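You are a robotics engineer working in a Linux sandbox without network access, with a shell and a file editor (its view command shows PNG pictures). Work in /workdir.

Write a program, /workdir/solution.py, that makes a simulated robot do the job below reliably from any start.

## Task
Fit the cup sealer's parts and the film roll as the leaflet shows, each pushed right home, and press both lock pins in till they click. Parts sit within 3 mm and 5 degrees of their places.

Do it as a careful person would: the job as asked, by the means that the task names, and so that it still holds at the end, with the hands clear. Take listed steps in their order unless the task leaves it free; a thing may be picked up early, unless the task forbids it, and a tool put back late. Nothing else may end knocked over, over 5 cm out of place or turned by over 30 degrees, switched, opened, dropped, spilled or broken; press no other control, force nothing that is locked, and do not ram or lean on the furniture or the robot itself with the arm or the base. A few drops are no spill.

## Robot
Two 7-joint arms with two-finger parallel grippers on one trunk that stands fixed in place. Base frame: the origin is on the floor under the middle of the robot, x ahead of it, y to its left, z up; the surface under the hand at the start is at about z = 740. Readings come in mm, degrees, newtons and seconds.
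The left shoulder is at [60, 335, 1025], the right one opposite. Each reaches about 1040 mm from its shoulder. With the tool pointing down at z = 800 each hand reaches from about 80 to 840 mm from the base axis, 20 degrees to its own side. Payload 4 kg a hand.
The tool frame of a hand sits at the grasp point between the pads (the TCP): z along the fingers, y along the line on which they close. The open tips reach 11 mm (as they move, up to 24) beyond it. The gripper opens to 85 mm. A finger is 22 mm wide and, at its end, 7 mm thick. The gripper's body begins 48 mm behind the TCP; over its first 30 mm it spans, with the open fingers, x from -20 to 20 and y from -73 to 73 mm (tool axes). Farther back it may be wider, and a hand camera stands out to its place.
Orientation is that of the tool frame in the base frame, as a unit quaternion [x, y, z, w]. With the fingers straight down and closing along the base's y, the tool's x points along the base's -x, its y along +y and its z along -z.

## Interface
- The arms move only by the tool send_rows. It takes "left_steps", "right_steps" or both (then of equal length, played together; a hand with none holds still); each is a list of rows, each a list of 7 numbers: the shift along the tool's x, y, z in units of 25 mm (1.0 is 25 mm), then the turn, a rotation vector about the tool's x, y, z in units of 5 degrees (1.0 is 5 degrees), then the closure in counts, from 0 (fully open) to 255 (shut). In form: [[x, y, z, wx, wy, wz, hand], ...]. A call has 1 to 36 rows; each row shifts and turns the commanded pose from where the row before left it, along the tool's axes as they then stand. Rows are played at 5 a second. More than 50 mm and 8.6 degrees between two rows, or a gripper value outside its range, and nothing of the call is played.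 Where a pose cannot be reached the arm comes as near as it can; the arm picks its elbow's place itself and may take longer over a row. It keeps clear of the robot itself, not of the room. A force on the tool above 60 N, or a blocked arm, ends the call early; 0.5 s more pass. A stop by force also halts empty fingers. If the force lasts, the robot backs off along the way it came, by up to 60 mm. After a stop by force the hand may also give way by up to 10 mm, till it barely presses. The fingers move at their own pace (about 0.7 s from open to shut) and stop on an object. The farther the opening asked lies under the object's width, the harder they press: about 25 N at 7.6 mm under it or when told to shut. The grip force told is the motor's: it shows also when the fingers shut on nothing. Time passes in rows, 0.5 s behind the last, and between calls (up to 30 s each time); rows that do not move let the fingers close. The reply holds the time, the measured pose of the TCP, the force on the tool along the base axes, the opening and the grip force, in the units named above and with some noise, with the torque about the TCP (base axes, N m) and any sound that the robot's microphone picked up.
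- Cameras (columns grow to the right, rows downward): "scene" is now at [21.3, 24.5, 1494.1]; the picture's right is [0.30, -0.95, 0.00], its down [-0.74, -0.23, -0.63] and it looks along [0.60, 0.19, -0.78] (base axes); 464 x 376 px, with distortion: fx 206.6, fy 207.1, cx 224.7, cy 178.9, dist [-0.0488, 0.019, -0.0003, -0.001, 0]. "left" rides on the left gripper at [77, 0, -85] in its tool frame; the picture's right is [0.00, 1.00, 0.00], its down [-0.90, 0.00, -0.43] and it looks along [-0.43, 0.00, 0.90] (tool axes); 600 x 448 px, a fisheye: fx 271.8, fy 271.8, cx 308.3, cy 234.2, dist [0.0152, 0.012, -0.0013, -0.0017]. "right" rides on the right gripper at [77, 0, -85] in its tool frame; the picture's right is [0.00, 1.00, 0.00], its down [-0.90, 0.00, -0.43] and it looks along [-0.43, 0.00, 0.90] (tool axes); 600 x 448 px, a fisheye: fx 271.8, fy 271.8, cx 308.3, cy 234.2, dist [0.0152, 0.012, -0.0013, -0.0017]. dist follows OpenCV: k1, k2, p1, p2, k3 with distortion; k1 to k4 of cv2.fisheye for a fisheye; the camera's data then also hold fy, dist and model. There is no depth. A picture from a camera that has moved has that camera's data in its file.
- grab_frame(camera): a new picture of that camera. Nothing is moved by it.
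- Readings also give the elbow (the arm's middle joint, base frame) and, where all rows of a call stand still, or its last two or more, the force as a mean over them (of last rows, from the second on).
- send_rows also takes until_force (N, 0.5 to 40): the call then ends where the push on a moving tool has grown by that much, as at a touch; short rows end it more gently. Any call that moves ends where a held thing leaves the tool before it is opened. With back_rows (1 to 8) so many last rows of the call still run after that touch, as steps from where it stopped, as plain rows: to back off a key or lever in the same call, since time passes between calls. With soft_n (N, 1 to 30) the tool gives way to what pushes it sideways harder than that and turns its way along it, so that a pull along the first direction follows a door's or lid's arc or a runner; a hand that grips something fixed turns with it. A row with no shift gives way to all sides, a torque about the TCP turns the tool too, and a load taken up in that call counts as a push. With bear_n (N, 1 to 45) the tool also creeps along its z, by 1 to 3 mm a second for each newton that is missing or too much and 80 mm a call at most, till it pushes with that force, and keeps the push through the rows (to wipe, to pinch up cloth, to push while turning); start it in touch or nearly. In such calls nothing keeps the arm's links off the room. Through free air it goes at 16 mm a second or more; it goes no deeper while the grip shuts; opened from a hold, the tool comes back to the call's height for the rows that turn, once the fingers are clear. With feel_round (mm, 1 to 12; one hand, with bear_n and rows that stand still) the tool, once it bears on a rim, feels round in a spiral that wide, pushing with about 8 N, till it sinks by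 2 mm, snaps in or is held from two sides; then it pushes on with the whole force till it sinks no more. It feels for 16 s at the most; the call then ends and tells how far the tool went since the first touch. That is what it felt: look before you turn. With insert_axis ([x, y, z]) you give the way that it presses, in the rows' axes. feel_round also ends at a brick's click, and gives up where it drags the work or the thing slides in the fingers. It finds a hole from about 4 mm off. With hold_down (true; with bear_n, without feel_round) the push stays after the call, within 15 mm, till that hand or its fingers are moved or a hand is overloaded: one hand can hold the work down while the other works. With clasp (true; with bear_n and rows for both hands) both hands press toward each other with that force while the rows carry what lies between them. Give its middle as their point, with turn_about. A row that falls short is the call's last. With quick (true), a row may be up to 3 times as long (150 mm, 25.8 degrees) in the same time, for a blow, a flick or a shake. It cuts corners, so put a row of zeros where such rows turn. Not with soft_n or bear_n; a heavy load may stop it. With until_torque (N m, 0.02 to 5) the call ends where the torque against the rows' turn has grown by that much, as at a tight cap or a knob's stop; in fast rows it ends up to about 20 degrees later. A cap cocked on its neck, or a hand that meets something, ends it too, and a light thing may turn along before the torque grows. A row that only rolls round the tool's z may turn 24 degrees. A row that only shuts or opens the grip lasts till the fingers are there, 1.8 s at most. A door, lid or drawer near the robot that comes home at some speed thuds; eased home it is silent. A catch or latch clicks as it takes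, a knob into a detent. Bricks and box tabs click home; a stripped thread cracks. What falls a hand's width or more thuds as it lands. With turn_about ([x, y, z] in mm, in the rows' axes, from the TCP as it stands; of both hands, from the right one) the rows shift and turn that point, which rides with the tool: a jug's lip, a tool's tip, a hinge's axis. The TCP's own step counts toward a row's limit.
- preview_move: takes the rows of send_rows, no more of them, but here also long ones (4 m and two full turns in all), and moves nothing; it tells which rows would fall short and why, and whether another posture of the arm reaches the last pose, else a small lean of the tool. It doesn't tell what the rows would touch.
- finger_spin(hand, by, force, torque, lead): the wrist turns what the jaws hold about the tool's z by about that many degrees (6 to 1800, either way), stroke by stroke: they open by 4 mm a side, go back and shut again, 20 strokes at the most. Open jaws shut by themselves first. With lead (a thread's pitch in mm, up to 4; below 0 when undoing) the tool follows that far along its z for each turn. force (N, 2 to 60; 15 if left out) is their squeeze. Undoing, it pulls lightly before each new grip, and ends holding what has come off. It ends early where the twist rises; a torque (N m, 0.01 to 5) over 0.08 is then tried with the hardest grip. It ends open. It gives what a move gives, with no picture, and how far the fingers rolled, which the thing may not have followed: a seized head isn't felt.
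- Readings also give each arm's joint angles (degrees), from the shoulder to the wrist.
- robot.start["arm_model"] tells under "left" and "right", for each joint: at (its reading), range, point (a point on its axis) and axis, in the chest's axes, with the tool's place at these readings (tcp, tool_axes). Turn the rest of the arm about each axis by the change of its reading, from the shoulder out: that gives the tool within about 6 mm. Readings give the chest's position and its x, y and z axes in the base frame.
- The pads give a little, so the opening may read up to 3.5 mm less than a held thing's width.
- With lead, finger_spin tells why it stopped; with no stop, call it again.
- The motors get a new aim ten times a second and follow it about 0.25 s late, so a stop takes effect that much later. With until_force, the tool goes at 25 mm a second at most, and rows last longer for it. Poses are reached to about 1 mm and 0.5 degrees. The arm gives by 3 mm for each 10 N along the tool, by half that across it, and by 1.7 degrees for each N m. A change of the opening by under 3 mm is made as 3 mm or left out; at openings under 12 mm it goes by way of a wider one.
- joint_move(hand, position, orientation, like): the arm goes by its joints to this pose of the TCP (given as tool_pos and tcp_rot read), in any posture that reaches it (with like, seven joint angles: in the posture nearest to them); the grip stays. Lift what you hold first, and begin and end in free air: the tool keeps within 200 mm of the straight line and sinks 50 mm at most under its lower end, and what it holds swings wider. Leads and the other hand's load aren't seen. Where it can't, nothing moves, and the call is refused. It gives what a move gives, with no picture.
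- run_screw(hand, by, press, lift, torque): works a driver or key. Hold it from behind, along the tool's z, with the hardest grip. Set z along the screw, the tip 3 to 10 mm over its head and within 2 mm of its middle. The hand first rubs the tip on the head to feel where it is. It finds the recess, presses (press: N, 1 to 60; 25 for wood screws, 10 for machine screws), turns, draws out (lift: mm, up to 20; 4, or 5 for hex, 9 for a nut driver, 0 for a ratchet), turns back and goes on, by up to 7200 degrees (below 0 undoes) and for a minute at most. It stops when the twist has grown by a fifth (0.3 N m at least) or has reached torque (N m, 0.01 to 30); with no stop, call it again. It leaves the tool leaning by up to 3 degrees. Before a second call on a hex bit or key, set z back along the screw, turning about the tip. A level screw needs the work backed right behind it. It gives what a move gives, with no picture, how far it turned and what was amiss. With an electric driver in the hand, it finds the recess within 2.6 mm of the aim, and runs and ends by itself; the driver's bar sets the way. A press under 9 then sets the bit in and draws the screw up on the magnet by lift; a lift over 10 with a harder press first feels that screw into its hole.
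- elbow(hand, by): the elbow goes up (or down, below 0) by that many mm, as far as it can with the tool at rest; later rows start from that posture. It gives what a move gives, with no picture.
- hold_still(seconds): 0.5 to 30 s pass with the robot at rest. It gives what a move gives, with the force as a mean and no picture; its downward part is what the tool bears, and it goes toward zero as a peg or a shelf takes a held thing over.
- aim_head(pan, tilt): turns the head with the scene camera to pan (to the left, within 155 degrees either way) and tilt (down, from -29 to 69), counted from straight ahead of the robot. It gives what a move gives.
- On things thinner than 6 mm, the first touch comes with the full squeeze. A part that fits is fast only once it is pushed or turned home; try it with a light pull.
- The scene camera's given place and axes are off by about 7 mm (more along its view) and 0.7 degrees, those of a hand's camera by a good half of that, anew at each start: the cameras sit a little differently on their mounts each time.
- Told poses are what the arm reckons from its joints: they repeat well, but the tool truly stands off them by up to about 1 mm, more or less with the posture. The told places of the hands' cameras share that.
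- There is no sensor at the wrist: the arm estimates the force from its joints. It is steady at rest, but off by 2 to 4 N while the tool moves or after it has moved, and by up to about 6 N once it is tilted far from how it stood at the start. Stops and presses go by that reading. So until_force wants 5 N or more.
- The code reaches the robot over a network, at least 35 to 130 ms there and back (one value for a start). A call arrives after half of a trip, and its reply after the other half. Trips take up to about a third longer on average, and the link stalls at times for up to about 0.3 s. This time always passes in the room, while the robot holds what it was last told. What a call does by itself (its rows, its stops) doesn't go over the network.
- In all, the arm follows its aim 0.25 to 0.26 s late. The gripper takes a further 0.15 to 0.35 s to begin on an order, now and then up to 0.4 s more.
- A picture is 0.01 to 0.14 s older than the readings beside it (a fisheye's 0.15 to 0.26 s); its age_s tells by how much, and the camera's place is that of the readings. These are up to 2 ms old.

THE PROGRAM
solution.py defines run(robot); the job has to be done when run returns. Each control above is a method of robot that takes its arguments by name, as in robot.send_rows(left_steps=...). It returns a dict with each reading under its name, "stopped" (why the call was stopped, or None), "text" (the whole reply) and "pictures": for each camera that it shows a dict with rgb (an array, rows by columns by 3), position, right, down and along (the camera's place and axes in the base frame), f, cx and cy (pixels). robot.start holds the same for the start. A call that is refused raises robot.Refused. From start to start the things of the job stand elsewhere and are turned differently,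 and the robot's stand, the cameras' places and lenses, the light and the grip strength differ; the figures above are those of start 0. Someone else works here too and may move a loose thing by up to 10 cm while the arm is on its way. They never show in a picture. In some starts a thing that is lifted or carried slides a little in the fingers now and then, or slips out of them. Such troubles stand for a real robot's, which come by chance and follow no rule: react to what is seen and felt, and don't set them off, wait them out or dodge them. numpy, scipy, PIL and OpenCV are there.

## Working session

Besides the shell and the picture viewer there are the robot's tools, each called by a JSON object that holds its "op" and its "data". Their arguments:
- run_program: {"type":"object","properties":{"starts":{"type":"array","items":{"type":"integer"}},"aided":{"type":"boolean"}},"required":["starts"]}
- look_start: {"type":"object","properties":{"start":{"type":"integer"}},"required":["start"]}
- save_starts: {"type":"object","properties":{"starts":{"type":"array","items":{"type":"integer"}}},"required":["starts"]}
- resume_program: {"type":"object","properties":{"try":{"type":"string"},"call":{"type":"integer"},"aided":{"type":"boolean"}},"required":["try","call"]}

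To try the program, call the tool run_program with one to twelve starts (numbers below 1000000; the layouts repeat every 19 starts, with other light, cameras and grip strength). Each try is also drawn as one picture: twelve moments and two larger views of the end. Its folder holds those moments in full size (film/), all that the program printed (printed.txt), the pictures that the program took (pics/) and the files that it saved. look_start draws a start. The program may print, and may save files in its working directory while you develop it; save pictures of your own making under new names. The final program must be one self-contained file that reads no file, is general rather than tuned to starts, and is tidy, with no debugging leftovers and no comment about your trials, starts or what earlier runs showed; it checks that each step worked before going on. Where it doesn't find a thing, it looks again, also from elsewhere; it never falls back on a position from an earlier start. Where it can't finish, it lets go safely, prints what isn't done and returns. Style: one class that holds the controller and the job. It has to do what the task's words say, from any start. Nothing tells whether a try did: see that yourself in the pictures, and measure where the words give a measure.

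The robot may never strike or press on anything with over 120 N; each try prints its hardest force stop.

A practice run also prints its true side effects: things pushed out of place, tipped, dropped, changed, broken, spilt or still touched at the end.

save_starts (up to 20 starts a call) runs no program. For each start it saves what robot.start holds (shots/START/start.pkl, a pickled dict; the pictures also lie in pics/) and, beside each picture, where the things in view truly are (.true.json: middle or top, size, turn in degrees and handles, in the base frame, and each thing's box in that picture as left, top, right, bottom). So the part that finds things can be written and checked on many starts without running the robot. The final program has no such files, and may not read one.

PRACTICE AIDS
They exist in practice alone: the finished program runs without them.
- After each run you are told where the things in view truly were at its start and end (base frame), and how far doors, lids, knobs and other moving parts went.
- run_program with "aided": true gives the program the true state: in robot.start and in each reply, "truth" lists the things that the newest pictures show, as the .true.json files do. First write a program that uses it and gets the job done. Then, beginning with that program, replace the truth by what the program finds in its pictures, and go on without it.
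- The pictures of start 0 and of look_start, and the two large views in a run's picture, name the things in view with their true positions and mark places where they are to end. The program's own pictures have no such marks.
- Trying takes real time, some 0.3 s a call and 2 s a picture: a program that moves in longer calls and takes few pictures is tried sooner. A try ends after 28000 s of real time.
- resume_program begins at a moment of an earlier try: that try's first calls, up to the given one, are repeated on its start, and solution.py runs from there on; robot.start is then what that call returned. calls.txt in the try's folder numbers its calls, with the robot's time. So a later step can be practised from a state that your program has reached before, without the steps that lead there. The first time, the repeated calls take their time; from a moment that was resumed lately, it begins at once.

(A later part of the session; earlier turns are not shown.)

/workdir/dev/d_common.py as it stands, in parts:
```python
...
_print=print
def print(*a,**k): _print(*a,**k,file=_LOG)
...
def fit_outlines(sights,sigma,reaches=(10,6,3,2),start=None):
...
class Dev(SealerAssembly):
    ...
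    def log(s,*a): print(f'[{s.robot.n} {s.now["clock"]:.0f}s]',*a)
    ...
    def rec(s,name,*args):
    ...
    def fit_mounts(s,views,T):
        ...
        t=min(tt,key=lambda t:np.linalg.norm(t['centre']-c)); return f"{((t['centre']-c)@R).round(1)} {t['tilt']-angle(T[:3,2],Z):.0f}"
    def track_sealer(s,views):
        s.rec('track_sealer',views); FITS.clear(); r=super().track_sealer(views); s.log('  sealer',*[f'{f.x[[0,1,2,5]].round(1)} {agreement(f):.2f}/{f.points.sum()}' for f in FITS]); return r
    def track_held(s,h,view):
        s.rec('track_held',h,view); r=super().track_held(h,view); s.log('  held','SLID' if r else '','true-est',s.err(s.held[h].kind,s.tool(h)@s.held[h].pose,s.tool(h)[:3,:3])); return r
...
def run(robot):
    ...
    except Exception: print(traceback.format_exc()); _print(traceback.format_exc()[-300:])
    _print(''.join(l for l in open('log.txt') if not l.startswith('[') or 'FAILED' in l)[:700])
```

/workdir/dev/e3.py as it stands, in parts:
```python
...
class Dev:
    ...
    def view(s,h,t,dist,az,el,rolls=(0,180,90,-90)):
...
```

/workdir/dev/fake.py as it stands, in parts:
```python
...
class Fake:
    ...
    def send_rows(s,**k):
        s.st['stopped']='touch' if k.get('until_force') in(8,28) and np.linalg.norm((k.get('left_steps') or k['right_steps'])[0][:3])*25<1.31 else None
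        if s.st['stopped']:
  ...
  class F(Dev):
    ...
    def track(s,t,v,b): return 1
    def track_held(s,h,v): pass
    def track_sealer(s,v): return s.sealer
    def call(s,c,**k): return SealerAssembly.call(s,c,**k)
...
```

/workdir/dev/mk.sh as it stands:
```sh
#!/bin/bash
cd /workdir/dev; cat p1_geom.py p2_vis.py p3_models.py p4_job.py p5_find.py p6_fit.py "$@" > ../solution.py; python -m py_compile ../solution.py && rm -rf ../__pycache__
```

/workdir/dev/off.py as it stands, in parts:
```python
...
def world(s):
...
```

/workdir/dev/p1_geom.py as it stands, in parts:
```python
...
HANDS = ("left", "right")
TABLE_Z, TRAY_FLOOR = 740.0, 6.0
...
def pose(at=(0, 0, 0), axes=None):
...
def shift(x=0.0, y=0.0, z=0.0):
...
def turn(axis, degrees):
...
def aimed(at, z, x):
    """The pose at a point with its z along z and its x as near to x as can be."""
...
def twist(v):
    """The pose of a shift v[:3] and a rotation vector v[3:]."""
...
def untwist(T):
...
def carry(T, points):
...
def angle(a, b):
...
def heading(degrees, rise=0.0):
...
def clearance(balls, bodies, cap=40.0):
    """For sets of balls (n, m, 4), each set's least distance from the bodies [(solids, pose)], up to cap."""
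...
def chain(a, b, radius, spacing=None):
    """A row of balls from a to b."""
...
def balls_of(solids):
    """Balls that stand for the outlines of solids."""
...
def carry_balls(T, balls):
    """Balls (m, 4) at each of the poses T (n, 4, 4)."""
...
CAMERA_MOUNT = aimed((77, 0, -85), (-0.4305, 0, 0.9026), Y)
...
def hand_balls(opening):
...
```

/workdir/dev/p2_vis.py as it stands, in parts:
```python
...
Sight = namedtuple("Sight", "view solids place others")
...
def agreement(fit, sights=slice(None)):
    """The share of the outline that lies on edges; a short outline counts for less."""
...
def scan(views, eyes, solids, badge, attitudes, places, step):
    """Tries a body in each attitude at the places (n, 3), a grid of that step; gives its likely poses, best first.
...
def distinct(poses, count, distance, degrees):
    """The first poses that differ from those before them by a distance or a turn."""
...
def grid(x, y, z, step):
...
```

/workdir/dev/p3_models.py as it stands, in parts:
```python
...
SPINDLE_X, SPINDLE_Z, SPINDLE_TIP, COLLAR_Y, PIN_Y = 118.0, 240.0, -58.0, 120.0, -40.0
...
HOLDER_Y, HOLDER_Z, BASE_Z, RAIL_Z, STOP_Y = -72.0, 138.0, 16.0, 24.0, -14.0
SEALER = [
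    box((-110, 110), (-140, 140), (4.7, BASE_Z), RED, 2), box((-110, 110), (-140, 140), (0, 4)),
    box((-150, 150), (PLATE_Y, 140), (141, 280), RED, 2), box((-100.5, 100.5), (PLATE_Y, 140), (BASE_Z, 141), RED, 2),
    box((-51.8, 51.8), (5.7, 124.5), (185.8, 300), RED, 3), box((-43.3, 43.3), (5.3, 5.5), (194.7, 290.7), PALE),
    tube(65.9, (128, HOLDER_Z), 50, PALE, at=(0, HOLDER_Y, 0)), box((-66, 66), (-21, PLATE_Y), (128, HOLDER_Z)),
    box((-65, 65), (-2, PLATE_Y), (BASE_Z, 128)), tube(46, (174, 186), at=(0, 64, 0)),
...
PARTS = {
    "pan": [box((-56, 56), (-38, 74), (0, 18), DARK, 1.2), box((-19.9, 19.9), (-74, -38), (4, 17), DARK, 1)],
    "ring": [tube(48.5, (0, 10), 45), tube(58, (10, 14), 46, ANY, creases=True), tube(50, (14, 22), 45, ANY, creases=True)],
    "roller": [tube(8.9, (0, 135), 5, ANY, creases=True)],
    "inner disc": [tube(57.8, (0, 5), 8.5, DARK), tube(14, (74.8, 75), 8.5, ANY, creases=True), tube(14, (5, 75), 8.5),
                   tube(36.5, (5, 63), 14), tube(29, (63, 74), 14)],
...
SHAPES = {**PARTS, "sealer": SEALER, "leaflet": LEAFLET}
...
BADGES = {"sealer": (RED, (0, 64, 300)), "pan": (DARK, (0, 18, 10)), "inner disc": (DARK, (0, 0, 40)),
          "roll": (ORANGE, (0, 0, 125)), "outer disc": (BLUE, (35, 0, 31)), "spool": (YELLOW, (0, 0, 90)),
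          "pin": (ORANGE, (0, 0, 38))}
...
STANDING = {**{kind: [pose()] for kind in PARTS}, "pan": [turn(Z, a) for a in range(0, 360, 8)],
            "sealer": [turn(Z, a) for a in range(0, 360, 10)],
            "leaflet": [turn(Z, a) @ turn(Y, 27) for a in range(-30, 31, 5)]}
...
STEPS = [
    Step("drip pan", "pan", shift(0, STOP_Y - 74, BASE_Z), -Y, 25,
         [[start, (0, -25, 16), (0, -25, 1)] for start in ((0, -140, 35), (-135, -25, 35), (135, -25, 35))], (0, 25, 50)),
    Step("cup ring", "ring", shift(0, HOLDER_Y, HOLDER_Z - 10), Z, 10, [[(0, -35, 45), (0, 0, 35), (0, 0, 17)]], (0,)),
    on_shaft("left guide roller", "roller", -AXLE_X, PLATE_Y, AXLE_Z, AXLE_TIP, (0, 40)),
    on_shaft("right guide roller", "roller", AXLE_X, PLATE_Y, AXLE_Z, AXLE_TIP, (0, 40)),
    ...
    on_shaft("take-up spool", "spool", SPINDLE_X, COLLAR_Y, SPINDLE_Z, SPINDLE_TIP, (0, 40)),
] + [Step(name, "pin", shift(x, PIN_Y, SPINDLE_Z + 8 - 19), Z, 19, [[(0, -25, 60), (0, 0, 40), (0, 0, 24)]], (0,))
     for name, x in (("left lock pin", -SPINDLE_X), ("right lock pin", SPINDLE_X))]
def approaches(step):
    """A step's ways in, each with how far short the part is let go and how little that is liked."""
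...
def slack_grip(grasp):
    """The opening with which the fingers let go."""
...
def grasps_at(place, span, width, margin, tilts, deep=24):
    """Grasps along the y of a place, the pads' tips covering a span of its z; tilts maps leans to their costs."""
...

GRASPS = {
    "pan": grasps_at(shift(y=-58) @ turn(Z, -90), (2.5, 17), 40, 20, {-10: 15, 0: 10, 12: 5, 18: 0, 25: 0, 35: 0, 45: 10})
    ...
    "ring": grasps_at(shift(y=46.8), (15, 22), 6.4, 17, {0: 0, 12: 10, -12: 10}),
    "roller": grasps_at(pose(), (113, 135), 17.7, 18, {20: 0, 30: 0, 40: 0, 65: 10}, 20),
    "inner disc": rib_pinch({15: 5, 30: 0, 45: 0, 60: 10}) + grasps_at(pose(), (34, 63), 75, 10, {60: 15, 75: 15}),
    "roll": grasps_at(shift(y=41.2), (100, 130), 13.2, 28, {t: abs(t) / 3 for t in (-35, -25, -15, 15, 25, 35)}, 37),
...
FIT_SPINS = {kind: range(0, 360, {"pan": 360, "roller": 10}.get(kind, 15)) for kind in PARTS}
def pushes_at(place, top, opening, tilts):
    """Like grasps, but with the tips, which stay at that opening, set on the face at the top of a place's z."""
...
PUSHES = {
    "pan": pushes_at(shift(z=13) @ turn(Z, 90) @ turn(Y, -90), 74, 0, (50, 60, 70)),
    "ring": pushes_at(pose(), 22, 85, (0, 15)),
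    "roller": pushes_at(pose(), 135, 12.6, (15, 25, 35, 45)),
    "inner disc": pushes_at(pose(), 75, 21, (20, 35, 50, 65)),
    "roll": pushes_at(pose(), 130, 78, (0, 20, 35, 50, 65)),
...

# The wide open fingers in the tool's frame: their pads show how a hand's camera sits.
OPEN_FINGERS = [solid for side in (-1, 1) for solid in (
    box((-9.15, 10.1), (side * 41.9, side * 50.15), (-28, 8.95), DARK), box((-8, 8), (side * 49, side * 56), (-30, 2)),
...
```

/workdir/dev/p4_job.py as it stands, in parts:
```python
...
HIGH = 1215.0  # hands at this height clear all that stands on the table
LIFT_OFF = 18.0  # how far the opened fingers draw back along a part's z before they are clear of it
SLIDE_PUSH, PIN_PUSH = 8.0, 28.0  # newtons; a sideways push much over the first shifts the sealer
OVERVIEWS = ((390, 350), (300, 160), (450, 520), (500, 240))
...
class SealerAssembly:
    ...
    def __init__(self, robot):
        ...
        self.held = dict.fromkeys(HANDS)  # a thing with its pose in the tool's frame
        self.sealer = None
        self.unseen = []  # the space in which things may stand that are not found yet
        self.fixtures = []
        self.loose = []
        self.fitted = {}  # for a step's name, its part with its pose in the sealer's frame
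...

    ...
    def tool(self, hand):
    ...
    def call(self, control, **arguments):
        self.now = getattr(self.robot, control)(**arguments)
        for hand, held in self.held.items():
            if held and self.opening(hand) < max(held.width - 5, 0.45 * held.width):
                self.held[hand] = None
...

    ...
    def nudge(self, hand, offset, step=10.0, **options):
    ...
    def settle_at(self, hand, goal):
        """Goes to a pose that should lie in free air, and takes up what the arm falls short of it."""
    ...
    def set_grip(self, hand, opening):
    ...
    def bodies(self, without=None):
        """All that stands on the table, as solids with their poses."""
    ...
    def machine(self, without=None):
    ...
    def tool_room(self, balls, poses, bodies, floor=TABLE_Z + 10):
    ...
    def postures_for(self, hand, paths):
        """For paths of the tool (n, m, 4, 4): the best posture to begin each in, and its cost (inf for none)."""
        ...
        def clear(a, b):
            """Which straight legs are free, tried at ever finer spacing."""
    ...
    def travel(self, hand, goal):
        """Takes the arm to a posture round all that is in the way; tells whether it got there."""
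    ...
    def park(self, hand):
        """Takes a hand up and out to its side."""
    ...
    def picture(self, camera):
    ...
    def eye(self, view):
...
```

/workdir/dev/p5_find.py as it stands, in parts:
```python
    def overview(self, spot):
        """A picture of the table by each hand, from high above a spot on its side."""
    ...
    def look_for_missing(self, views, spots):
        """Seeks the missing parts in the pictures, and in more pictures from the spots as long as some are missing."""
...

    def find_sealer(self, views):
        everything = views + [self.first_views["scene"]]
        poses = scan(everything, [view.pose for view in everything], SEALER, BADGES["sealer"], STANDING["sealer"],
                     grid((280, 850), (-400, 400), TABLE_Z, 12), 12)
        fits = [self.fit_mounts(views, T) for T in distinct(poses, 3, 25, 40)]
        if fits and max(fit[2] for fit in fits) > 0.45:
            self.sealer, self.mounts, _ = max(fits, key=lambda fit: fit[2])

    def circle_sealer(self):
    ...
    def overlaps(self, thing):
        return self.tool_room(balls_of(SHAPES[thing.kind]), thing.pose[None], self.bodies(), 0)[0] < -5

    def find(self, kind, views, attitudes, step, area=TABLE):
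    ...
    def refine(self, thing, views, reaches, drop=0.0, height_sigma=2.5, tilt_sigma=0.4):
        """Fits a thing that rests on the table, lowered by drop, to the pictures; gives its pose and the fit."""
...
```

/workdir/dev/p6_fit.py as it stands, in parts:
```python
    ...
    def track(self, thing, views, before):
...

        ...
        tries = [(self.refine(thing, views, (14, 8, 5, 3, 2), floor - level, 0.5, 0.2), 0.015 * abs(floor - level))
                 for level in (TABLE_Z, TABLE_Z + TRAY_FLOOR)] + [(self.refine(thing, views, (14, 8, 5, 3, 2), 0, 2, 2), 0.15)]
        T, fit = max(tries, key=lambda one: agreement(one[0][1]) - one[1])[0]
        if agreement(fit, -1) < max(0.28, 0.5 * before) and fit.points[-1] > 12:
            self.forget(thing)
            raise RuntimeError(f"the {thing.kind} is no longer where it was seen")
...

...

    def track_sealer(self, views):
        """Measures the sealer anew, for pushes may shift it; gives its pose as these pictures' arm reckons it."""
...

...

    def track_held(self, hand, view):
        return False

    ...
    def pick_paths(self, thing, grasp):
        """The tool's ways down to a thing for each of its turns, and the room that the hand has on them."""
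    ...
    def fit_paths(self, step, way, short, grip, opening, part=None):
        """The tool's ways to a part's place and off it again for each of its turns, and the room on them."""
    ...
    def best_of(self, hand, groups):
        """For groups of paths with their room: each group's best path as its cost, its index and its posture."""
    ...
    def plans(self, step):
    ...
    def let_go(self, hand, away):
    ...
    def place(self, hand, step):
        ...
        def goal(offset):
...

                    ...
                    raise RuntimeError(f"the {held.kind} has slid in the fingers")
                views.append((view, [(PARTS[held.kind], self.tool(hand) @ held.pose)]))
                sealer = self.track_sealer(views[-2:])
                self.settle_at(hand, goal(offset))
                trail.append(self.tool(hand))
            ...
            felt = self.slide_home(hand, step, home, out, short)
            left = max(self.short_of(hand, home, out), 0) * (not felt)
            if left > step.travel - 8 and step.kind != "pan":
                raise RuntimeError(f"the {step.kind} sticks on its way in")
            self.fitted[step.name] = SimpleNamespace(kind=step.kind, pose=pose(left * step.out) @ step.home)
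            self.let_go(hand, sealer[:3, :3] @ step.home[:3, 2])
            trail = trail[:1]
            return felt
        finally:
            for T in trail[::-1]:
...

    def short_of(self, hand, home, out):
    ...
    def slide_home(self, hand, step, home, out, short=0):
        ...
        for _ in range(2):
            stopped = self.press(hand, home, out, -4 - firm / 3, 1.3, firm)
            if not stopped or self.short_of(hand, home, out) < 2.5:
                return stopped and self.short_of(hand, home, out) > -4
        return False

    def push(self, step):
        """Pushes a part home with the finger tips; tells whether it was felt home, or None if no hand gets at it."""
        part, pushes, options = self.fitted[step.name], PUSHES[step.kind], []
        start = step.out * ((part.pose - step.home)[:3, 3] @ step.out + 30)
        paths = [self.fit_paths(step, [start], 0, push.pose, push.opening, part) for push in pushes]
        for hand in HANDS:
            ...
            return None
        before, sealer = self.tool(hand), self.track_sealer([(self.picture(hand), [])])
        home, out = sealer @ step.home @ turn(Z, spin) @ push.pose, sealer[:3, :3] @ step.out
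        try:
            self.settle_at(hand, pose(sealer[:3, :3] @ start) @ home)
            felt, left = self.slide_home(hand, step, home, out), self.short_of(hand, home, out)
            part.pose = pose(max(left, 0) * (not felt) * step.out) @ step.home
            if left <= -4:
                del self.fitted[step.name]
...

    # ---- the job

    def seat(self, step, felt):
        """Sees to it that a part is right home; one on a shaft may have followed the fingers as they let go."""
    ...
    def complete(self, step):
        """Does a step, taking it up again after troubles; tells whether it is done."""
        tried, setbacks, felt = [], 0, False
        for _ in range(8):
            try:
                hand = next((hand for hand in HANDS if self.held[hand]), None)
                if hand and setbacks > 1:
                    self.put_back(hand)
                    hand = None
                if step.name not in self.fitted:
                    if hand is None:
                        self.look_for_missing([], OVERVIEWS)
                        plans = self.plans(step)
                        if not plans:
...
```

```bash
cd /workdir/dev; export OMP_NUM_THREADS=1 OPENBLAS_NUM_THREADS=1; python - <<'E'
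def sub(f,*pairs):
    s=open(f).read()
    for a,b in pairs:
        assert s.count(a)==1,(f,s.count(a),a)
        s=s.replace(a,b)
    open(f,'w').write(s)
open('ed.py','w').write('''def sub(f,*pairs):
    f='/workdir/dev/'+f; s=open(f).read()
    for a,b in pairs:
        assert s.count(a)==1,(f,s.count(a),a)
        s=s.replace(a,b)
    open(f,'w').write(s)
''')
sub('p3_models.py',
('shift(x, PIN_Y, SPINDLE_Z + 8 - 19), Z, 19, [[(0, -25, 60), (0, 0, 40), (0, 0, 24)]]','shift(x, PIN_Y, SPINDLE_Z - 13.5), Z, 21.5, [[(0, -25, 62), (0, 0, 42), (0, 0, 26.5)]]'),
('''    "roller": grasps_at(pose(), (113, 135), 17.7, 18, {20: 0, 30: 0, 40: 0, 65: 10}, 20),
''','''    "roller": sidelong(grasps_at(pose(), (113, 135), 17.7, 18, {10: 5, 20: 0, 30: 0, 40: 0, 65: 10}, 20)),
'''),
('''GRASPS = {''','''def sidelong(grasps):
    """Dislikes the grasps in which the hand's camera looks along the part and so can't see it lean."""
    slants = [angle(carry(grasp.pose, CAMERA_MOUNT[:3, 3]) - grasp.pose[:3, 3], Z) for grasp in grasps]
    return [grasp._replace(cost=grasp.cost + 2 * max(40 - slant, 0)) for grasp, slant in zip(grasps, slants) if slant > 18]


GRASPS = {'''))
sub('p4_job.py',
('SLIDE_PUSH, PIN_PUSH = 8.0, 28.0','SLIDE_PUSH, PIN_PUSH = 8.0, 26.0'),
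('''        self.sealer = None
''','''        self.sealer = None
        self.sealer_state = "known"  # or "doubtful" when it may have been shifted, or "checked" after a new look
        self.clicked = False
'''),
('''        for hand, held in self.held.items():
''','''        self.clicked |= any(sound in str(self.now.get("heard")) for sound in ("snap", "click"))
        for hand, held in self.held.items():
'''))
sub('p5_find.py',
('''    def find_sealer(self, views):
        everything = views + [self.first_views["scene"]]
        poses = scan(everything, [view.pose for view in everything], SEALER, BADGES["sealer"], STANDING["sealer"],
                     grid((280, 850), (-400, 400), TABLE_Z, 12), 12)
        fits = [self.fit_mounts(views, T) for T in distinct(poses, 3, 25, 40)]
        if fits and max(fit[2] for fit in fits) > 0.45:
            self.sealer, self.mounts, _ = max(fits, key=lambda fit: fit[2])
''','''    def sealer_guesses(self, views):
        poses = scan(views, [self.eye(view) for view in views], SEALER, BADGES["sealer"], STANDING["sealer"],
                     grid((280, 850), (-400, 400), TABLE_Z, 12), 12)
        return distinct(poses, 3, 25, 40)

    def find_sealer(self, views):
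        fits = [self.fit_mounts(views, T) for T in self.sealer_guesses(views + [self.first_views["scene"]])]
        if fits and max(fit[2] for fit in fits) > 0.45:
            self.sealer, self.mounts, _ = max(fits, key=lambda fit: fit[2])

    def fit_sealer(self, views, guess, sigma, reaches, load=()):
        sights = [Sight(v, SEALER, lambda x, v=v: (self.eye(v), guess @ twist(x)), self.machine()[1:] + list(load)) for v in views]
        return fit_outlines(sights, sigma, reaches)

    def find_sealer_again(self):
        for hand in HANDS:
            self.park(hand)
        views = self.overview(OVERVIEWS[1]) + self.overview(OVERVIEWS[0])
        fits = [(self.fit_sealer(views, T, (12, 12, 0.01, 0.01, 0.01, 5), (14, 12, 8, 5, 3, 2)), T)
                for T in [self.sealer] + self.sealer_guesses(views)]
        fit, guess = max(fits, key=lambda one: agreement(one[0]))
        if agreement(fit) < 0.4:
            raise RuntimeError("the sealer is not to be seen")
        self.sealer, self.sealer_state = guess @ twist(fit.x), "checked"
'''),
('''        return self.tool_room(balls_of(SHAPES[thing.kind]), thing.pose[None], self.bodies(), 0)[0] < -5
''','''        twin = any(np.linalg.norm((other.pose - thing.pose)[:3, 3]) < 14 for other in self.loose if other.kind == thing.kind)
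        return twin or self.tool_room(balls_of(SHAPES[thing.kind]), thing.pose[None], self.bodies(), 0)[0] < -5
'''))
s=open('p6_fit.py').read()
a=s.index('    def track_sealer'); b=s.index('    def track_held')
s=s[:a]+'''    def track_sealer(self, views, load=()):
        """Measures the sealer anew, for pushes may shift it; gives its pose as these pictures' arm reckons it."""
        fit = self.fit_sealer(views, self.sealer, (0.6, 0.6, 0.4, 0.05, 0.05, 0.12), (6, 4, 3, 2), load)
        if agreement(fit) < 0.55 and self.sealer_state != "checked":
            self.sealer_state = "doubtful"
            raise RuntimeError("the sealer may have been shifted")
        seen = self.sealer @ twist(fit.x)
        self.sealer = self.sealer @ twist(fit.x * (1, 1, 0, 0, 0, 1))
        return seen

'''+s[b:]
open('p6_fit.py','w').write(s)
sub('p6_fit.py',
('''                 for level in (TABLE_Z, TABLE_Z + TRAY_FLOOR)] + [(self.refine(thing, views, (14, 8, 5, 3, 2), 0, 2, 2), 0.15)]
''','''                 for level in (TABLE_Z, TABLE_Z + TRAY_FLOOR)]
        if thing.kind != "roller" or thing.pose[2, 2] < 0.9:
            tries.append((self.refine(thing, views, (14, 8, 5, 3, 2), 0, 2, 2), 0.15))
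'''),
('''                views.append((view, [(PARTS[held.kind], self.tool(hand) @ held.pose)]))
                sealer = self.track_sealer(views[-2:])
''','''                views.append(view)
                sealer = self.track_sealer(views[-2:], [(PARTS[held.kind], T @ held.pose) for T in trail[-2:]])
'''),
('''            left = max(self.short_of(hand, home, out), 0) * (not felt)
            if left > step.travel - 8 and step.kind != "pan":
                raise RuntimeError(f"the {step.kind} sticks on its way in")
            self.fitted[step.name] = SimpleNamespace(kind=step.kind, pose=pose(left * step.out) @ step.home)
            self.let_go(hand, sealer[:3, :3] @ step.home[:3, 2])
            trail = trail[:1]
            return felt
''','''            left = self.short_of(hand, home, out) * (not felt)
            if left < -8 or (left > step.travel - 8 and step.kind != "pan"):
                raise RuntimeError(f"the {step.kind} does not go in as it should")
            self.fitted[step.name] = SimpleNamespace(kind=step.kind, pose=pose(max(left, 0) * step.out) @ step.home)
            self.let_go(hand, sealer[:3, :3] @ step.home[:3, 2])
            trail = [goal(way[0])]
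            return felt
'''),
('''            stopped = self.press(hand, home, out, -4 - firm / 3, 1.3, firm)
            if not stopped or self.short_of(hand, home, out) < 2.5:
                return stopped and self.short_of(hand, home, out) > -4
        return False
''','''            stopped = self.press(hand, home, out, -6 - firm, 1.3, firm)
            if step.kind == "pin" and self.clicked:
                return True
            if not stopped or self.short_of(hand, home, out) < 2.5:
                return stopped and self.short_of(hand, home, out) > -4
        return False
'''),
('''        start = step.out * ((part.pose - step.home)[:3, 3] @ step.out + 30)
''','''        start = step.out * max((part.pose - step.home)[:3, 3] @ step.out + 30, step.travel - pushes[0].pose[2, 3] + 45)
'''),
('''        before, sealer = self.tool(hand), self.track_sealer([(self.picture(hand), [])])
        home, out = sealer @ step.home @ turn(Z, spin) @ push.pose, sealer[:3, :3] @ step.out
        try:
            self.settle_at(hand, pose(sealer[:3, :3] @ start) @ home)
            felt,''','''        sealer = self.track_sealer([self.picture(hand)])
        home, out = sealer @ step.home @ turn(Z, spin) @ push.pose, sealer[:3, :3] @ step.out
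        before = pose(sealer[:3, :3] @ start) @ home
        self.settle_at(hand, before)
        try:
            felt,'''),
('            if left <= -4:','            if left < -8:'),
('''        tried, setbacks, felt = [], 0, False
        for _ in range(8):
            try:
''','''        tried, setbacks, felt = [], 0, False
        self.sealer_state, self.clicked = "known", False
        for _ in range(8):
            try:
                if self.sealer_state == "doubtful":
                    self.find_sealer_again()
'''))
sub('d_common.py',
('''    def track_sealer(s,views):
        s.rec('track_sealer',views); FITS.clear(); r=super().track_sealer(views); s.log('  sealer',*[f'{f.x[[0,1,2,5]].round(1)} {agreement(f):.2f}/{f.points.sum()}' for f in FITS]); return r
''','''    def track_sealer(s,views,load=()):
        s.rec('track_sealer',views,load); FITS.clear()
        try: return super().track_sealer(views,load)
        finally: s.log('  sealer',*[f'{f.x[[0,1,2,5]].round(1)} {agreement(f):.2f}/{f.points.sum()}' for f in FITS])
    def find_sealer_again(s):
        super().find_sealer_again(); s.log('  SEALER AGAIN',untwist(s.sealer)[[0,1,5]],*[f'{agreement(f):.2f}' for f in FITS[-4:]])
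'''),
('''    _print(''.join(l for l in open('log.txt') if not l.startswith('[') or 'FAILED' in l)[:700])''',
'''    _print(''.join(dict.fromkeys(l for l in open('log.txt') if not l.startswith('[')))[:600])'''))
sub('fake.py',('def track_sealer(s,v): return s.sealer','def track_sealer(s,v,l=()): return s.sealer'),('in(8,28)','in(8,26)'))
E
python - <<'E'
exec(open('/workdir/dev/off.py').read().split("if __name__")[0])
for g in GRASPS['roller']: print(round(angle(g.pose[:3,2],-Z)),'up' if g.pose[2,0]>0 else 'dn',round(g.cost))
E
(PUSH=1 timeout 560 python fake.py 9 10 11 12 13 > /tmp/f1.txt 2>&1 &) ; timeout 560 python fake.py 14 15 16 18 17 0 > /tmp/f2.txt 2>&1; sleep 5; cat /tmp/f1.txt /tmp/f2.txt | grep -v "slid\|enter\|PLAN [dcitoft]\|lock pin.*cost\|surveyed" | uniq | cut -c1-150
```

```text
10 dn 5
10 up 21
20 dn 0
20 up 36
30 dn 0
40 dn 0
65 dn 10
65 up 44
layout 9
    PUSH drip pan None
drip pan: it is not right home
    PUSH drip pan None
drip pan: it is not right home
    PUSH drip pan None
drip pan: it is not right home
    PUSH drip pan None
drip pan: it is not right home
    PUSH drip pan None
drip pan: it is not right home
    PUSH drip pan None
drip pan: it is not right home
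    PUSH drip pan None
drip pan: it is not right home
    PUSH drip pan None
drip pan: it is not right home
[65 146s] FAILED drip pan
Not done: drip pan, cup ring, left guide roller, right guide roller, inner reel disc, film roll, outer reel disc, take-up spool, left lock pin, right 
clock 158.56999212501086 calls 69 pics 15
layout 10
[105 217s] PLAN left guide roller right cost 59 tilt 30 w 17.7 cam dn n=10 2.0s
[141 283s] PLAN right guide roller left cost 72 tilt 30 w 17.7 cam dn n=5 1.5s
All parts are fitted.
clock 758.622955170651 calls 394 pics 91
layout 11
[106 217s] PLAN left guide roller right cost 52 tilt 20 w 17.7 cam dn n=12 2.3s
[137 269s] PLAN right guide roller right cost 58 tilt 30 w 17.7 cam dn n=4 1.7s
[225 446s]   route right 5 [40. 40.] 5.9s
All parts are fitted.
clock 730.1404439843127 calls 383 pics 91
layout 12
    PUSH drip pan None
drip pan: it is not right home
    PUSH drip pan None
drip pan: it is not right home
    PUSH drip pan None
drip pan: it is not right home
    PUSH drip pan None
drip pan: it is not right home
    PUSH drip pan None
drip pan: it is not right home
    PUSH drip pan None
drip pan: it is not right home
    PUSH drip pan None
drip pan: it is not right home
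    PUSH drip pan None
drip pan: it is not right home
[62 135s] FAILED drip pan
Not done: drip pan, cup ring, left guide roller, right guide roller, inner reel disc, film roll, outer reel disc, take-up spool, left lock pin, right 
clock 144.31836643192818 calls 66 pics 15
layout 13
    PUSH drip pan None
drip pan: it is not right home
    PUSH drip pan None
drip pan: it is not right home
    PUSH drip pan None
drip pan: it is not right home
    PUSH drip pan None
drip pan: it is not right home
    PUSH drip pan None
drip pan: it is not right home
    PUSH drip pan None
drip pan: it is not right home
    PUSH drip pan None
drip pan: it is not right home
    PUSH drip pan None
drip pan: it is not right home
[58 127s] FAILED drip pan
Not done: drip pan, cup ring, left guide roller, right guide roller, inner reel disc, film roll, outer reel disc, take-up spool, left lock pin, right 
clock 136.28719023205363 calls 61 pics 15
layout 14
[85 171s] PLAN left guide roller right cost 72 tilt 40 w 17.7 cam dn n=10 2.2s
[119 234s] PLAN right guide roller left cost 72 tilt 30 w 17.7 cam dn n=5 1.4s
All parts are fitted.
clock 670.018965828009 calls 348 pics 87
layout 15
[90 181s] PLAN left guide roller right cost 43 tilt 30 w 17.7 cam dn n=16 2.1s
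[124 241s] PLAN right guide roller left cost 90 tilt 30 w 17.7 cam dn n=8 1.9s
All parts are fitted.
clock 676.0102283032397 calls 354 pics 87
layout 16
drip pan: no hand finds a way to pick it and fit it
[32 79s] FAILED drip pan
Not done: drip pan, cup ring, left guide roller, right guide roller, inner reel disc, film roll, outer reel disc, take-up spool, left lock pin, right 
clock 78.76153149776098 calls 32 pics 8
layout 18
    PUSH drip pan None
drip pan: it is not right home
    PUSH drip pan None
drip pan: it is not right home
    PUSH drip pan None
drip pan: it is not right home
    PUSH drip pan None
drip pan: it is not right home
    PUSH drip pan None
drip pan: it is not right home
    PUSH drip pan None
drip pan: it is not right home
    PUSH drip pan None
drip pan: it is not right home
    PUSH drip pan None
drip pan: it is not right home
[58 127s] FAILED drip pan
Not done: drip pan, cup ring, left guide roller, right guide roller, inner reel disc, film roll, outer reel disc, take-up spool, left lock pin, right 
clock 131.8604693522191 calls 60 pics 15
layout 17
left guide roller: no hand finds a way to pick it and fit it
[92 184s] FAILED left guide roller
Not done: left guide roller, right guide roller, inner reel disc, film roll, outer reel disc, take-up spool, left lock pin, right lock pin
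clock 189.17648175024445 calls 95 pics 23
layout 0
[45 97s]   route left 5 [40.  16.9] 3.4s
[62 130s]   route left 4 [17.9 40. ] 3.4s
[90 174s] PLAN left guide roller left cost 79 tilt 40 w 17.7 cam dn n=2 2.1s
[127 241s] PLAN right guide roller left cost 59 tilt 40 w 17.7 cam dn n=2 1.4s
film roll: no hand finds a way to pick it and fit it
[201 387s] FAILED film roll
Not done: film roll, outer reel disc, take-up spool, left lock pin, right lock pin
clock 389.6710081464472 calls 202 pics 47
```

```bash
cd /workdir/dev; export OMP_NUM_THREADS=1 OPENBLAS_NUM_THREADS=1; cat > /tmp/a.py <<'E'
exec(open('/workdir/dev/off.py').read().split("if __name__")[0])
def parked(s):
    j=world(s)
    for h,sd in zip(HANDS,(1,-1)):
        q,c=j.postures_for(h,np.array([aimed((330,sd*560,1215),-Z,heading(a)) for a in range(0,360,45)])[:,None]); j.parked[h]=j.now[h+'_joint angles']=q[c.argmin()]
    return j
for s in range(19):
    j=world(s); print(s,untwist(j.sealer)[[0,1,5]],'pan',[untwist(t.pose)[[0,1,5]] for t in j.loose if t.kind=='pan'],'pins',[t.pose[:3,3].round() for t in j.loose if t.kind=='pin'])
step=STEPS[0]
j=parked(16); th=[t for t in j.loose if t.kind=='pan'][0]
for g in GRASPS['pan']:
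    p=j.pick_paths(th,g); r=[round(j.best_of(h,[p])[0][0],0) for h in HANDS]
    f=[]
    for way,short,extra in list(approaches(step))[::3]:
        p2=j.fit_paths(step,way,short,g.pose,slack_grip(g),th); f.append([p2[1].round()[0]]+[round(j.best_of(h,[p2])[0][0],0) for h in HANDS])
    print(round(angle(g.pose[:3,2],-Z)),'up' if g.pose[2,0]>0 else 'dn',g.width,p[1].round(),np.array(r),np.array(f).tolist())
j=parked(12); part=SimpleNamespace(kind='pan',pose=step.home); j.fitted[step.name]=part
for g in PUSHES['pan']:
    p2=j.fit_paths(step,[step.out*30],0,g.pose,0,part); print(round(angle(g.pose[:3,2],-Z)),g.pose[:3,3],'up' if g.pose[2,0]>0 else 'dn',p2[1].round(),[round(j.best_of(h,[p2])[0][0],0) for h in HANDS])
E
python /tmp/a.py
```

```text
0 [523. 112. 176.] pan [array([ 348., -143.,  -90.])] pins [array([268., 407., 746.]), array([272., 257., 740.])]
1 [477.  -2. -94.] pan [array([ 348., -243.,  -90.])] pins [array([328., 276., 746.]), array([238., 254., 754.])]
2 [582.  89. -90.] pan [array([ 448., -143.,  -90.])] pins [array([349., 391., 740.]), array([397., 372., 746.])]
3 [533.  66. -89.] pan [array([ 398., -193.,  -90.])] pins [array([277., 327., 740.]), array([358., 155., 740.])]
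4 [536.  62. -90.] pan [array([ 398., -193.,  -90.])] pins [array([297., 331., 740.]), array([325., 184., 740.])]
5 [478.  54. -88.] pan [array([ 348., -193.,  -90.])] pins [array([351., 236., 740.]), array([254., 220., 740.])]
6 [682. 108. -89.] pan [array([ 498., -143.,  -90.])] pins [array([485., 352., 746.]), array([416., 313., 746.])]
7 [481.  49. -93.] pan [array([ 348., -193.,  -90.])] pins [array([249., 258., 740.]), array([246., 186., 740.])]
8 [474.  -4. -91.] pan [array([ 354., -245.,   93.])] pins [array([273., 305., 746.]), array([280.,  35., 740.])]
9 [547. 100. -10.] pan [array([ 348., -143.,  -90.])] pins [array([278., 406., 746.]), array([307., 142., 740.])]
10 [490.  50. -91.] pan [array([ 348., -193.,  -90.])] pins [array([261., 350., 746.]), array([330., 283., 746.])]
11 [475. 101.   1.] pan [array([ 398., -143.,  -90.])] pins [array([395., 358., 746.]), array([294., 282., 740.])]
12 [468.  69. -90.] pan [array([ 358., -187.,  -90.])] pins [array([319., 349., 746.]), array([293., 129., 740.])]
13 [501.  54. -93.] pan [array([ 348., -193.,  -90.])] pins [array([300., 348., 746.]), array([310.,  67., 740.])]
14 [484.  99. -88.] pan [array([ 348., -143.,  -90.])] pins [array([245., 400., 740.]), array([281., 229., 740.])]
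15 [520.   7. -86.] pan [array([ 398., -243.,  -90.])] pins [array([285., 308., 740.]), array([326., 232., 746.])]
16 [562.  61. -92.] pan [array([ 448., -193.,  -90.])] pins [array([345., 240., 740.]), array([366.,  69., 740.])]
17 [ 663.    0. -172.] pan [array([ 398., -243.,  -90.])] pins [array([360., 232., 746.]), array([332., 154., 740.])]
18 [563.  51. -89.] pan [array([ 448., -193.,  -90.])] pins [array([430., 311., 746.]), array([384.,  90., 740.])]
10 up 40 [18.] [23. 37.] [[1.0, inf, inf], [1.0, inf, inf], [0.0, inf, inf]]
10 dn 40 [18.] [34. 28.] [[1.0, inf, inf], [1.0, inf, inf], [0.0, inf, inf]]
0 dn 40 [18.] [22. 32.] [[1.0, inf, inf], [1.0, inf, inf], [0.0, inf, inf]]
0 up 40 [18.] [33. 27.] [[1.0, inf, inf], [1.0, inf, inf], [0.0, inf, inf]]
12 dn 40 [18.] [23. 34.] [[1.0, inf, inf], [1.0, inf, inf], [0.0, inf, inf]]
12 up 40 [18.] [34. 36.] [[1.0, inf, inf], [1.0, inf, inf], [0.0, inf, inf]]
18 dn 40 [19.] [24. 41.] [[1.0, inf, inf], [1.0, inf, inf], [0.0, inf, inf]]
18 up 40 [19.] [35. 40.] [[1.0, inf, inf], [1.0, inf, inf], [0.0, inf, inf]]
25 dn 40 [19.] [26. inf] [[1.0, inf, inf], [1.0, inf, inf], [0.0, inf, inf]]
25 up 40 [19.] [36. inf] [[1.0, inf, inf], [1.0, inf, inf], [0.0, inf, inf]]
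35 dn 40 [19.] [28. inf] [[1.0, inf, inf], [1.0, inf, inf], [0.0, inf, inf]]
35 up 40 [19.] [38. inf] [[1.0, inf, inf], [1.0, inf, inf], [0.0, inf, inf]]
45 dn 40 [15.] [33. inf] [[1.0, inf, inf], [1.0, inf, inf], [0.0, inf, inf]]
45 up 40 [18.] [40. inf] [[1.0, inf, inf], [1.0, inf, inf], [0.0, inf, inf]]
35 up 3 [18.] [26. 38.] [[1.0, inf, inf], [1.0, inf, inf], [0.0, inf, inf]]
35 dn 3 [3.] [inf inf] [[1.0, inf, inf], [1.0, inf, inf], [0.0, inf, inf]]
50 up 3 [11.] [inf inf] [[1.0, inf, inf], [1.0, inf, inf], [0.0, inf, inf]]
50 dn 3 [-15.] [inf inf] [[1.0, inf, inf], [1.0, inf, inf], [0.0, inf, inf]]
35 dn 3 [18.] [inf 36.] [[1.0, inf, inf], [1.0, inf, inf], [0.0, inf, inf]]
35 up 3 [18.] [inf 28.] [[1.0, inf, inf], [1.0, inf, inf], [0.0, inf, inf]]
50 dn 3 [7.] [inf 62.] [[1.0, inf, inf], [1.0, inf, inf], [0.0, inf, inf]]
50 up 3 [18.] [inf 24.] [[1.0, inf, inf], [1.0, inf, inf], [0.0, inf, inf]]
40 [ -0.  -98.   24.5] up [9.] [np.float64(79.0), np.float64(63.0)]
40 [ -0.  -98.   24.5] dn [9.] [np.float64(73.0), np.float64(56.0)]
30 [ -0.  -95.6  27.6] up [11.] [np.float64(67.0), np.float64(53.0)]
30 [ -0.  -95.6  27.6] dn [11.] [np.float64(64.0), np.float64(46.0)]
20 [ -0.  -92.6  31.1] up [11.] [np.float64(61.0), np.float64(53.0)]
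20 [ -0.  -92.6  31.1] dn [11.] [np.float64(56.0), np.float64(43.0)]
```

```bash
cd /workdir/dev; export OMP_NUM_THREADS=1 OPENBLAS_NUM_THREADS=1; python - <<'E'
from ed import sub
sub('p3_models.py',
('''         [[start, (0, -25, 16), (0, -25, 1)] for start in ((0, -140, 35), (-135, -25, 35), (135, -25, 35))], (0, 25, 50)),''',
'''         [[start, (0, y, 16), (0, y, 1)] for y in (-25, -9) for start in ((0, -140, 35), (-135, y, 35), (135, y, 35))], (0, 25, 50)),'''))
E
cat > /tmp/a.py <<'E'
exec(open('/workdir/dev/off.py').read().split("if __name__")[0])
def parked(s):
    j=world(s)
    for h,sd in zip(HANDS,(1,-1)):
        q,c=j.postures_for(h,np.array([aimed((330,sd*560,1215),-Z,heading(a)) for a in range(0,360,45)])[:,None]); j.parked[h]=j.now[h+'_joint angles']=q[c.argmin()]
    return j
for s,a in eval(sys.argv[1]):
    j=parked(s); j.sealer=j.sealer@shift(y=150)@turn(Z,a)@shift(y=-150)
    cor=np.vstack([chain((x,SPINDLE_TIP,SPINDLE_Z),(x,SPINDLE_TIP-300,SPINDLE_Z),5) for x in (-118,118)])
    print('layout',s,a,untwist(j.sealer)[[0,1,5]],'corridor',clearance(carry_balls(j.sealer[None],cor),j.fixtures,200),'sealer room',j.tool_room(balls_of(SEALER[:4]),j.sealer[None],j.bodies()[:-1],0))
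    out=[]
    for step in STEPS[:8]:
        ths=[t for t in j.loose if t.kind==step.kind]; o=j.plans(step)
        if not o: out.append(step.kind+' NONE'); th=(ths or [None])[0]
        else:
            p=o[0]; th=p.thing; g=p.grasp.pose; out.append(f'{step.kind} {p.hand[0]} {p.cost:.0f} t{angle(g[:3,2],-Z):.0f} n={len(o)}')
        j.loose=[t for t in j.loose if t is not th]; j.fitted[step.name]=SimpleNamespace(kind=step.kind,pose=step.home)
    print('   ',' | '.join(out))
E
(python /tmp/a.py "[(0,0),(0,13),(0,20),(16,0),(9,0)]" > /tmp/o1 &); python /tmp/a.py "[(17,0),(17,13),(17,20),(11,0),(6,0)]"; sleep 5; cat /tmp/o1
```

```text
layout 17 0 [ 663.    0. -172.] corridor [26] sealer room [32.4]
    pan l 86 t18 n=3 | ring r 74 t12 n=3 | roller NONE | roller l 68 t40 n=2 | inner disc NONE | roll NONE | outer disc l 61 t30 n=4 | spool l 41 t45 n=10
layout 17 13 [ 630.1   -8.5 -159. ] corridor [87] sealer room [17.3]
    pan l 84 t25 n=4 | ring r 61 t0 n=6 | roller l 71 t30 n=2 | roller r 94 t40 n=8 | inner disc l 45 t30 n=6 | roll l 102 t35 n=4 | outer disc l 46 t0 n=10 | spool l 43 t45 n=14
layout 17 20 [ 613.5  -16.1 -152. ] corridor [116] sealer room [9.9]
    pan l 88 t18 n=4 | ring r 59 t0 n=6 | roller l 91 t40 n=4 | roller r 115 t30 n=6 | inner disc l 45 t30 n=6 | roll l 101 t35 n=4 | outer disc l 46 t0 n=10 | spool r 39 t45 n=14
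layout 11 0 [475. 101.   1.] corridor [200] sealer room [40.]
    pan r 87 t18 n=7 | ring r 51 t0 n=12 | roller r 69 t40 n=12 | roller r 51 t30 n=4 | inner disc l 65 t45 n=6 | roll r 108 t35 n=2 | outer disc r 86 t45 n=4 | spool r 37 t45 n=9
layout 6 0 [682. 108. -89.] corridor [200] sealer room [24.3]
    pan l 82 t35 n=10 | ring r 59 t0 n=10 | roller r 69 t20 n=10 | roller l 73 t30 n=11 | inner disc l 47 t45 n=8 | roll l 108 t35 n=8 | outer disc l 62 t30 n=8 | spool r 39 t45 n=14
```

```bash
sleep 20; cat /tmp/o1
```

```text
layout 0 0 [523. 112. 176.] corridor [37] sealer room [37.3]
    pan l 77 t18 n=5 | ring l 58 t0 n=7 | roller l 68 t40 n=2 | roller l 65 t30 n=2 | inner disc l 44 t45 n=6 | roll NONE | outer disc l 53 t30 n=5 | spool l 34 t45 n=8
layout 0 13 [ 489.1  110.5 -171. ] corridor [111] sealer room [23.8]
    pan r 152 t50 n=8 | ring l 58 t0 n=11 | roller l 51 t20 n=10 | roller l 72 t40 n=3 | inner disc l 39 t30 n=9 | roll l 96 t35 n=4 | outer disc l 41 t0 n=8 | spool l 33 t45 n=8
layout 0 20 [ 471.2  106.6 -164. ] corridor [142] sealer room [28.2]
    pan r 147 t50 n=8 | ring l 59 t0 n=11 | roller l 49 t30 n=6 | roller l 92 t40 n=5 | inner disc l 38 t30 n=9 | roll l 96 t35 n=4 | outer disc l 39 t0 n=8 | spool l 35 t45 n=8
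layout 16 0 [562.  61. -92.] corridor [200] sealer room [40.]
    pan l 74 t35 n=12 | ring r 66 t0 n=10 | roller r 85 t30 n=10 | roller l 72 t30 n=9 | inner disc l 56 t45 n=7 | roll l 111 t35 n=8 | outer disc l 71 t30 n=8 | spool r 53 t45 n=11
layout 9 0 [547. 100. -10.] corridor [200] sealer room [40.]
    pan r 150 t50 n=24 | ring r 56 t0 n=12 | roller r 72 t40 n=18 | roller r 49 t20 n=3 | inner disc l 47 t45 n=9 | roll r 109 t35 n=6 | outer disc l 74 t30 n=8 | spool r 39 t45 n=8
```

```bash
cd /workdir/dev; export OMP_NUM_THREADS=1 OPENBLAS_NUM_THREADS=1; python - <<'E'
from ed import sub
s=open('p6_fit.py').read()
a=s.index('    def push(self'); b=s.index('        sealer = self.track_sealer([self.picture(hand)])')
s=s[:a]+'''    def bring_hand(self, groups, grasps):
        """Brings a hand to the start of the best path in some groups, one for each grasp; gives its choices, or None."""
        options = [(cost + grasp.cost + 30 * (self.tool(hand)[2, 3] > HIGH - 20), hand, grasp, i, q) for hand in HANDS
                   for grasp, (cost, i, q) in zip(grasps, self.best_of(hand, groups)) if np.isfinite(cost)]
        for _, hand, grasp, i, posture in sorted(options, key=lambda option: option[0])[:3]:
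            self.park(HANDS[hand == "left"])
            self.set_grip(hand, grasp.opening)
            if self.travel(hand, posture):
                return hand, grasp, i
        return None

    def push(self, step):
        """Pushes a part home with the finger tips; tells whether it was felt home, or None if no hand gets at it."""
        part, pushes = self.fitted[step.name], PUSHES[step.kind]
        for run_up in (30, 10):
            start = step.out * (max((part.pose - step.home)[:3, 3] @ step.out, step.travel - pushes[0].pose[2, 3] + 15) + run_up)
            chosen = self.bring_hand([self.fit_paths(step, [start], 0, push.pose, push.opening, part) for push in pushes], pushes)
            if chosen:
                break
        else:
            return None
        hand, push, spin = chosen[0], chosen[1], FIT_SPINS[step.kind][chosen[2]]
'''+s[b:]
open('p6_fit.py','w').write(s)
sub('p6_fit.py',
('''    # ---- the job

''','''    def make_room(self):
        """If the leaflet stands before the spindles, draws the sealer's front a little toward the robot by its ring holder."""
        lanes = [chain((x, SPINDLE_TIP, SPINDLE_Z), (x, SPINDLE_TIP - 300, SPINDLE_Z), 5) for x in (-SPINDLE_X, SPINDLE_X)]
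        if self.sealer_turned or clearance(carry_balls(self.sealer[None], np.vstack(lanes)), self.fixtures, 100)[0] > 75:
            return
        side = -np.sign(self.sealer[0, 0])
        corners = [self.sealer @ shift(side * x, HOLDER_Y, HOLDER_Z + z) for x, z in ((0, 35), (0, -16), (30, -16), (95, -16))]
        groups = []
        for hook in HOOKS:
            paths = np.array([[corner @ turn(Z, spin) @ hook.pose for corner in corners] for spin in range(0, 360, 30)])
            groups.append((paths, self.tool_room(hand_balls(0), paths[:, :3], self.bodies()).min(1) + 5))
        chosen = self.bring_hand(groups, HOOKS)
        if chosen:
            hand, start = chosen[0], self.tool(chosen[0])
            self.settle_at(hand, shift(z=-51) @ start)
            self.sealer_turned, self.sealer_state = True, "doubtful"
            self.nudge(hand, (corners[3] - corners[1])[:3, 3], 3, until_force=25)
            self.nudge(hand, (corners[1] - corners[2])[:3, 3], 6)
            self.nudge(hand, 75 * Z)
            self.sealer = self.sealer @ shift(y=150) @ turn(Z, 13 * side) @ shift(y=-150)
            self.find_sealer_again()

    # ---- the job

'''),
('''                        self.look_for_missing([], OVERVIEWS)
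''','''                        if step.kind == "ring":
                            self.make_room()
                        self.look_for_missing([], OVERVIEWS)
'''))
sub('p4_job.py',('        self.clicked = False\n','        self.sealer_turned = self.clicked = False\n'))
sub('p3_models.py',('''
# The wide open fingers''','''HOOKS = pushes_at(pose(), 0, 0, (0, 12))

# The wide open fingers'''))
sub('fake.py',('    def track_held(s,h,v): pass','    def track_held(s,h,v): pass\n    def find_sealer_again(s): s.sealer_state="checked"; [s.park(h) for h in HANDS]; print("  turned",untwist(s.sealer)[[0,1,5]])'))
E
sed -i 's/for _, hand, grasp, i, posture in sorted(options, key=lambda option: option\[0\])\[:3\]:/&/' p6_fit.py
(PUSH=1 timeout 560 python fake.py 12 13 18 16 > /tmp/f1.txt 2>&1 &) ; timeout 560 python fake.py 17 0 9 > /tmp/f2.txt 2>&1; sleep 15; cat /tmp/f1.txt /tmp/f2.txt | grep -v "slid\|enter\|PLAN [citoft]\|lock pin.*cost\|surveyed" | awk '!(s[$0]++ && /PUSH|home/)' | cut -c1-150
```

```text
layout 12
[34 86s] PLAN drip pan left cost 87 tilt 18 w 40 cam up n=16 1.6s
[110 225s] PLAN left guide roller right cost 59 tilt 20 w 17.7 cam dn n=10 2.2s
[147 291s] PLAN right guide roller left cost 72 tilt 30 w 17.7 cam dn n=4 1.4s
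All parts are fitted.
clock 746.0692503379406 calls 393 pics 91
layout 13
[33 81s] PLAN drip pan left cost 66 tilt 25 w 40 cam up n=8 1.4s
    PUSH drip pan None
drip pan: it is not right home
[60 129s] FAILED drip pan
Not done: drip pan, cup ring, left guide roller, right guide roller, inner reel disc, film roll, outer reel disc, take-up spool, left lock pin, right 
clock 136.1121801493014 calls 63 pics 15
layout 18
[35 89s] PLAN drip pan left cost 79 tilt 18 w 40 cam up n=5 1.5s
[109 218s] PLAN left guide roller right cost 54 tilt 20 w 17.7 cam dn n=10 1.5s
[144 280s] PLAN right guide roller right cost 69 tilt 40 w 17.7 cam dn n=9 1.3s
All parts are fitted.
clock 748.5972119541946 calls 391 pics 91
layout 16
[32 79s] PLAN drip pan right cost 80 tilt 18 w 40 cam up n=3 1.3s
[58 122s] FAILED drip pan
Not done: drip pan, cup ring, left guide roller, right guide roller, inner reel disc, film roll, outer reel disc, take-up spool, left lock pin, right 
clock 128.67420369440566 calls 60 pics 15
layout 17
[30 73s] PLAN drip pan left cost 82 tilt 18 w 40 cam up n=3 0.9s
  turned [ 630.1   -8.5 -159. ]
[100 205s] PLAN left guide roller left cost 83 tilt 40 w 17.7 cam dn n=2 1.2s
[138 273s] PLAN right guide roller right cost 83 tilt 30 w 17.7 cam dn n=4 0.8s
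All parts are fitted.
clock 687.3091452683607 calls 362 pics 87
layout 0
[29 71s] PLAN drip pan left cost 70 tilt 35 w 40 cam dn n=5 0.7s
  turned [ 489.1  110.5 -171. ]
[98 200s] PLAN left guide roller left cost 62 tilt 20 w 17.7 cam dn n=10 2.3s
[134 267s] PLAN right guide roller left cost 70 tilt 40 w 17.7 cam dn n=3 1.1s
All parts are fitted.
clock 679.5294083166677 calls 359 pics 87
layout 9
[33 86s] PLAN drip pan right cost 137 tilt 50 w 3 cam up n=24 4.0s
[92 188s] PLAN left guide roller right cost 65 tilt 20 w 17.7 cam dn n=18 2.5s
[126 251s] PLAN right guide roller right cost 56 tilt 30 w 17.7 cam dn n=3 1.6s
All parts are fitted.
clock 678.6054350254642 calls 356 pics 87
```

```bash
cd /workdir/dev; ./mk.sh d_common.py
```

```text
(no output)
```

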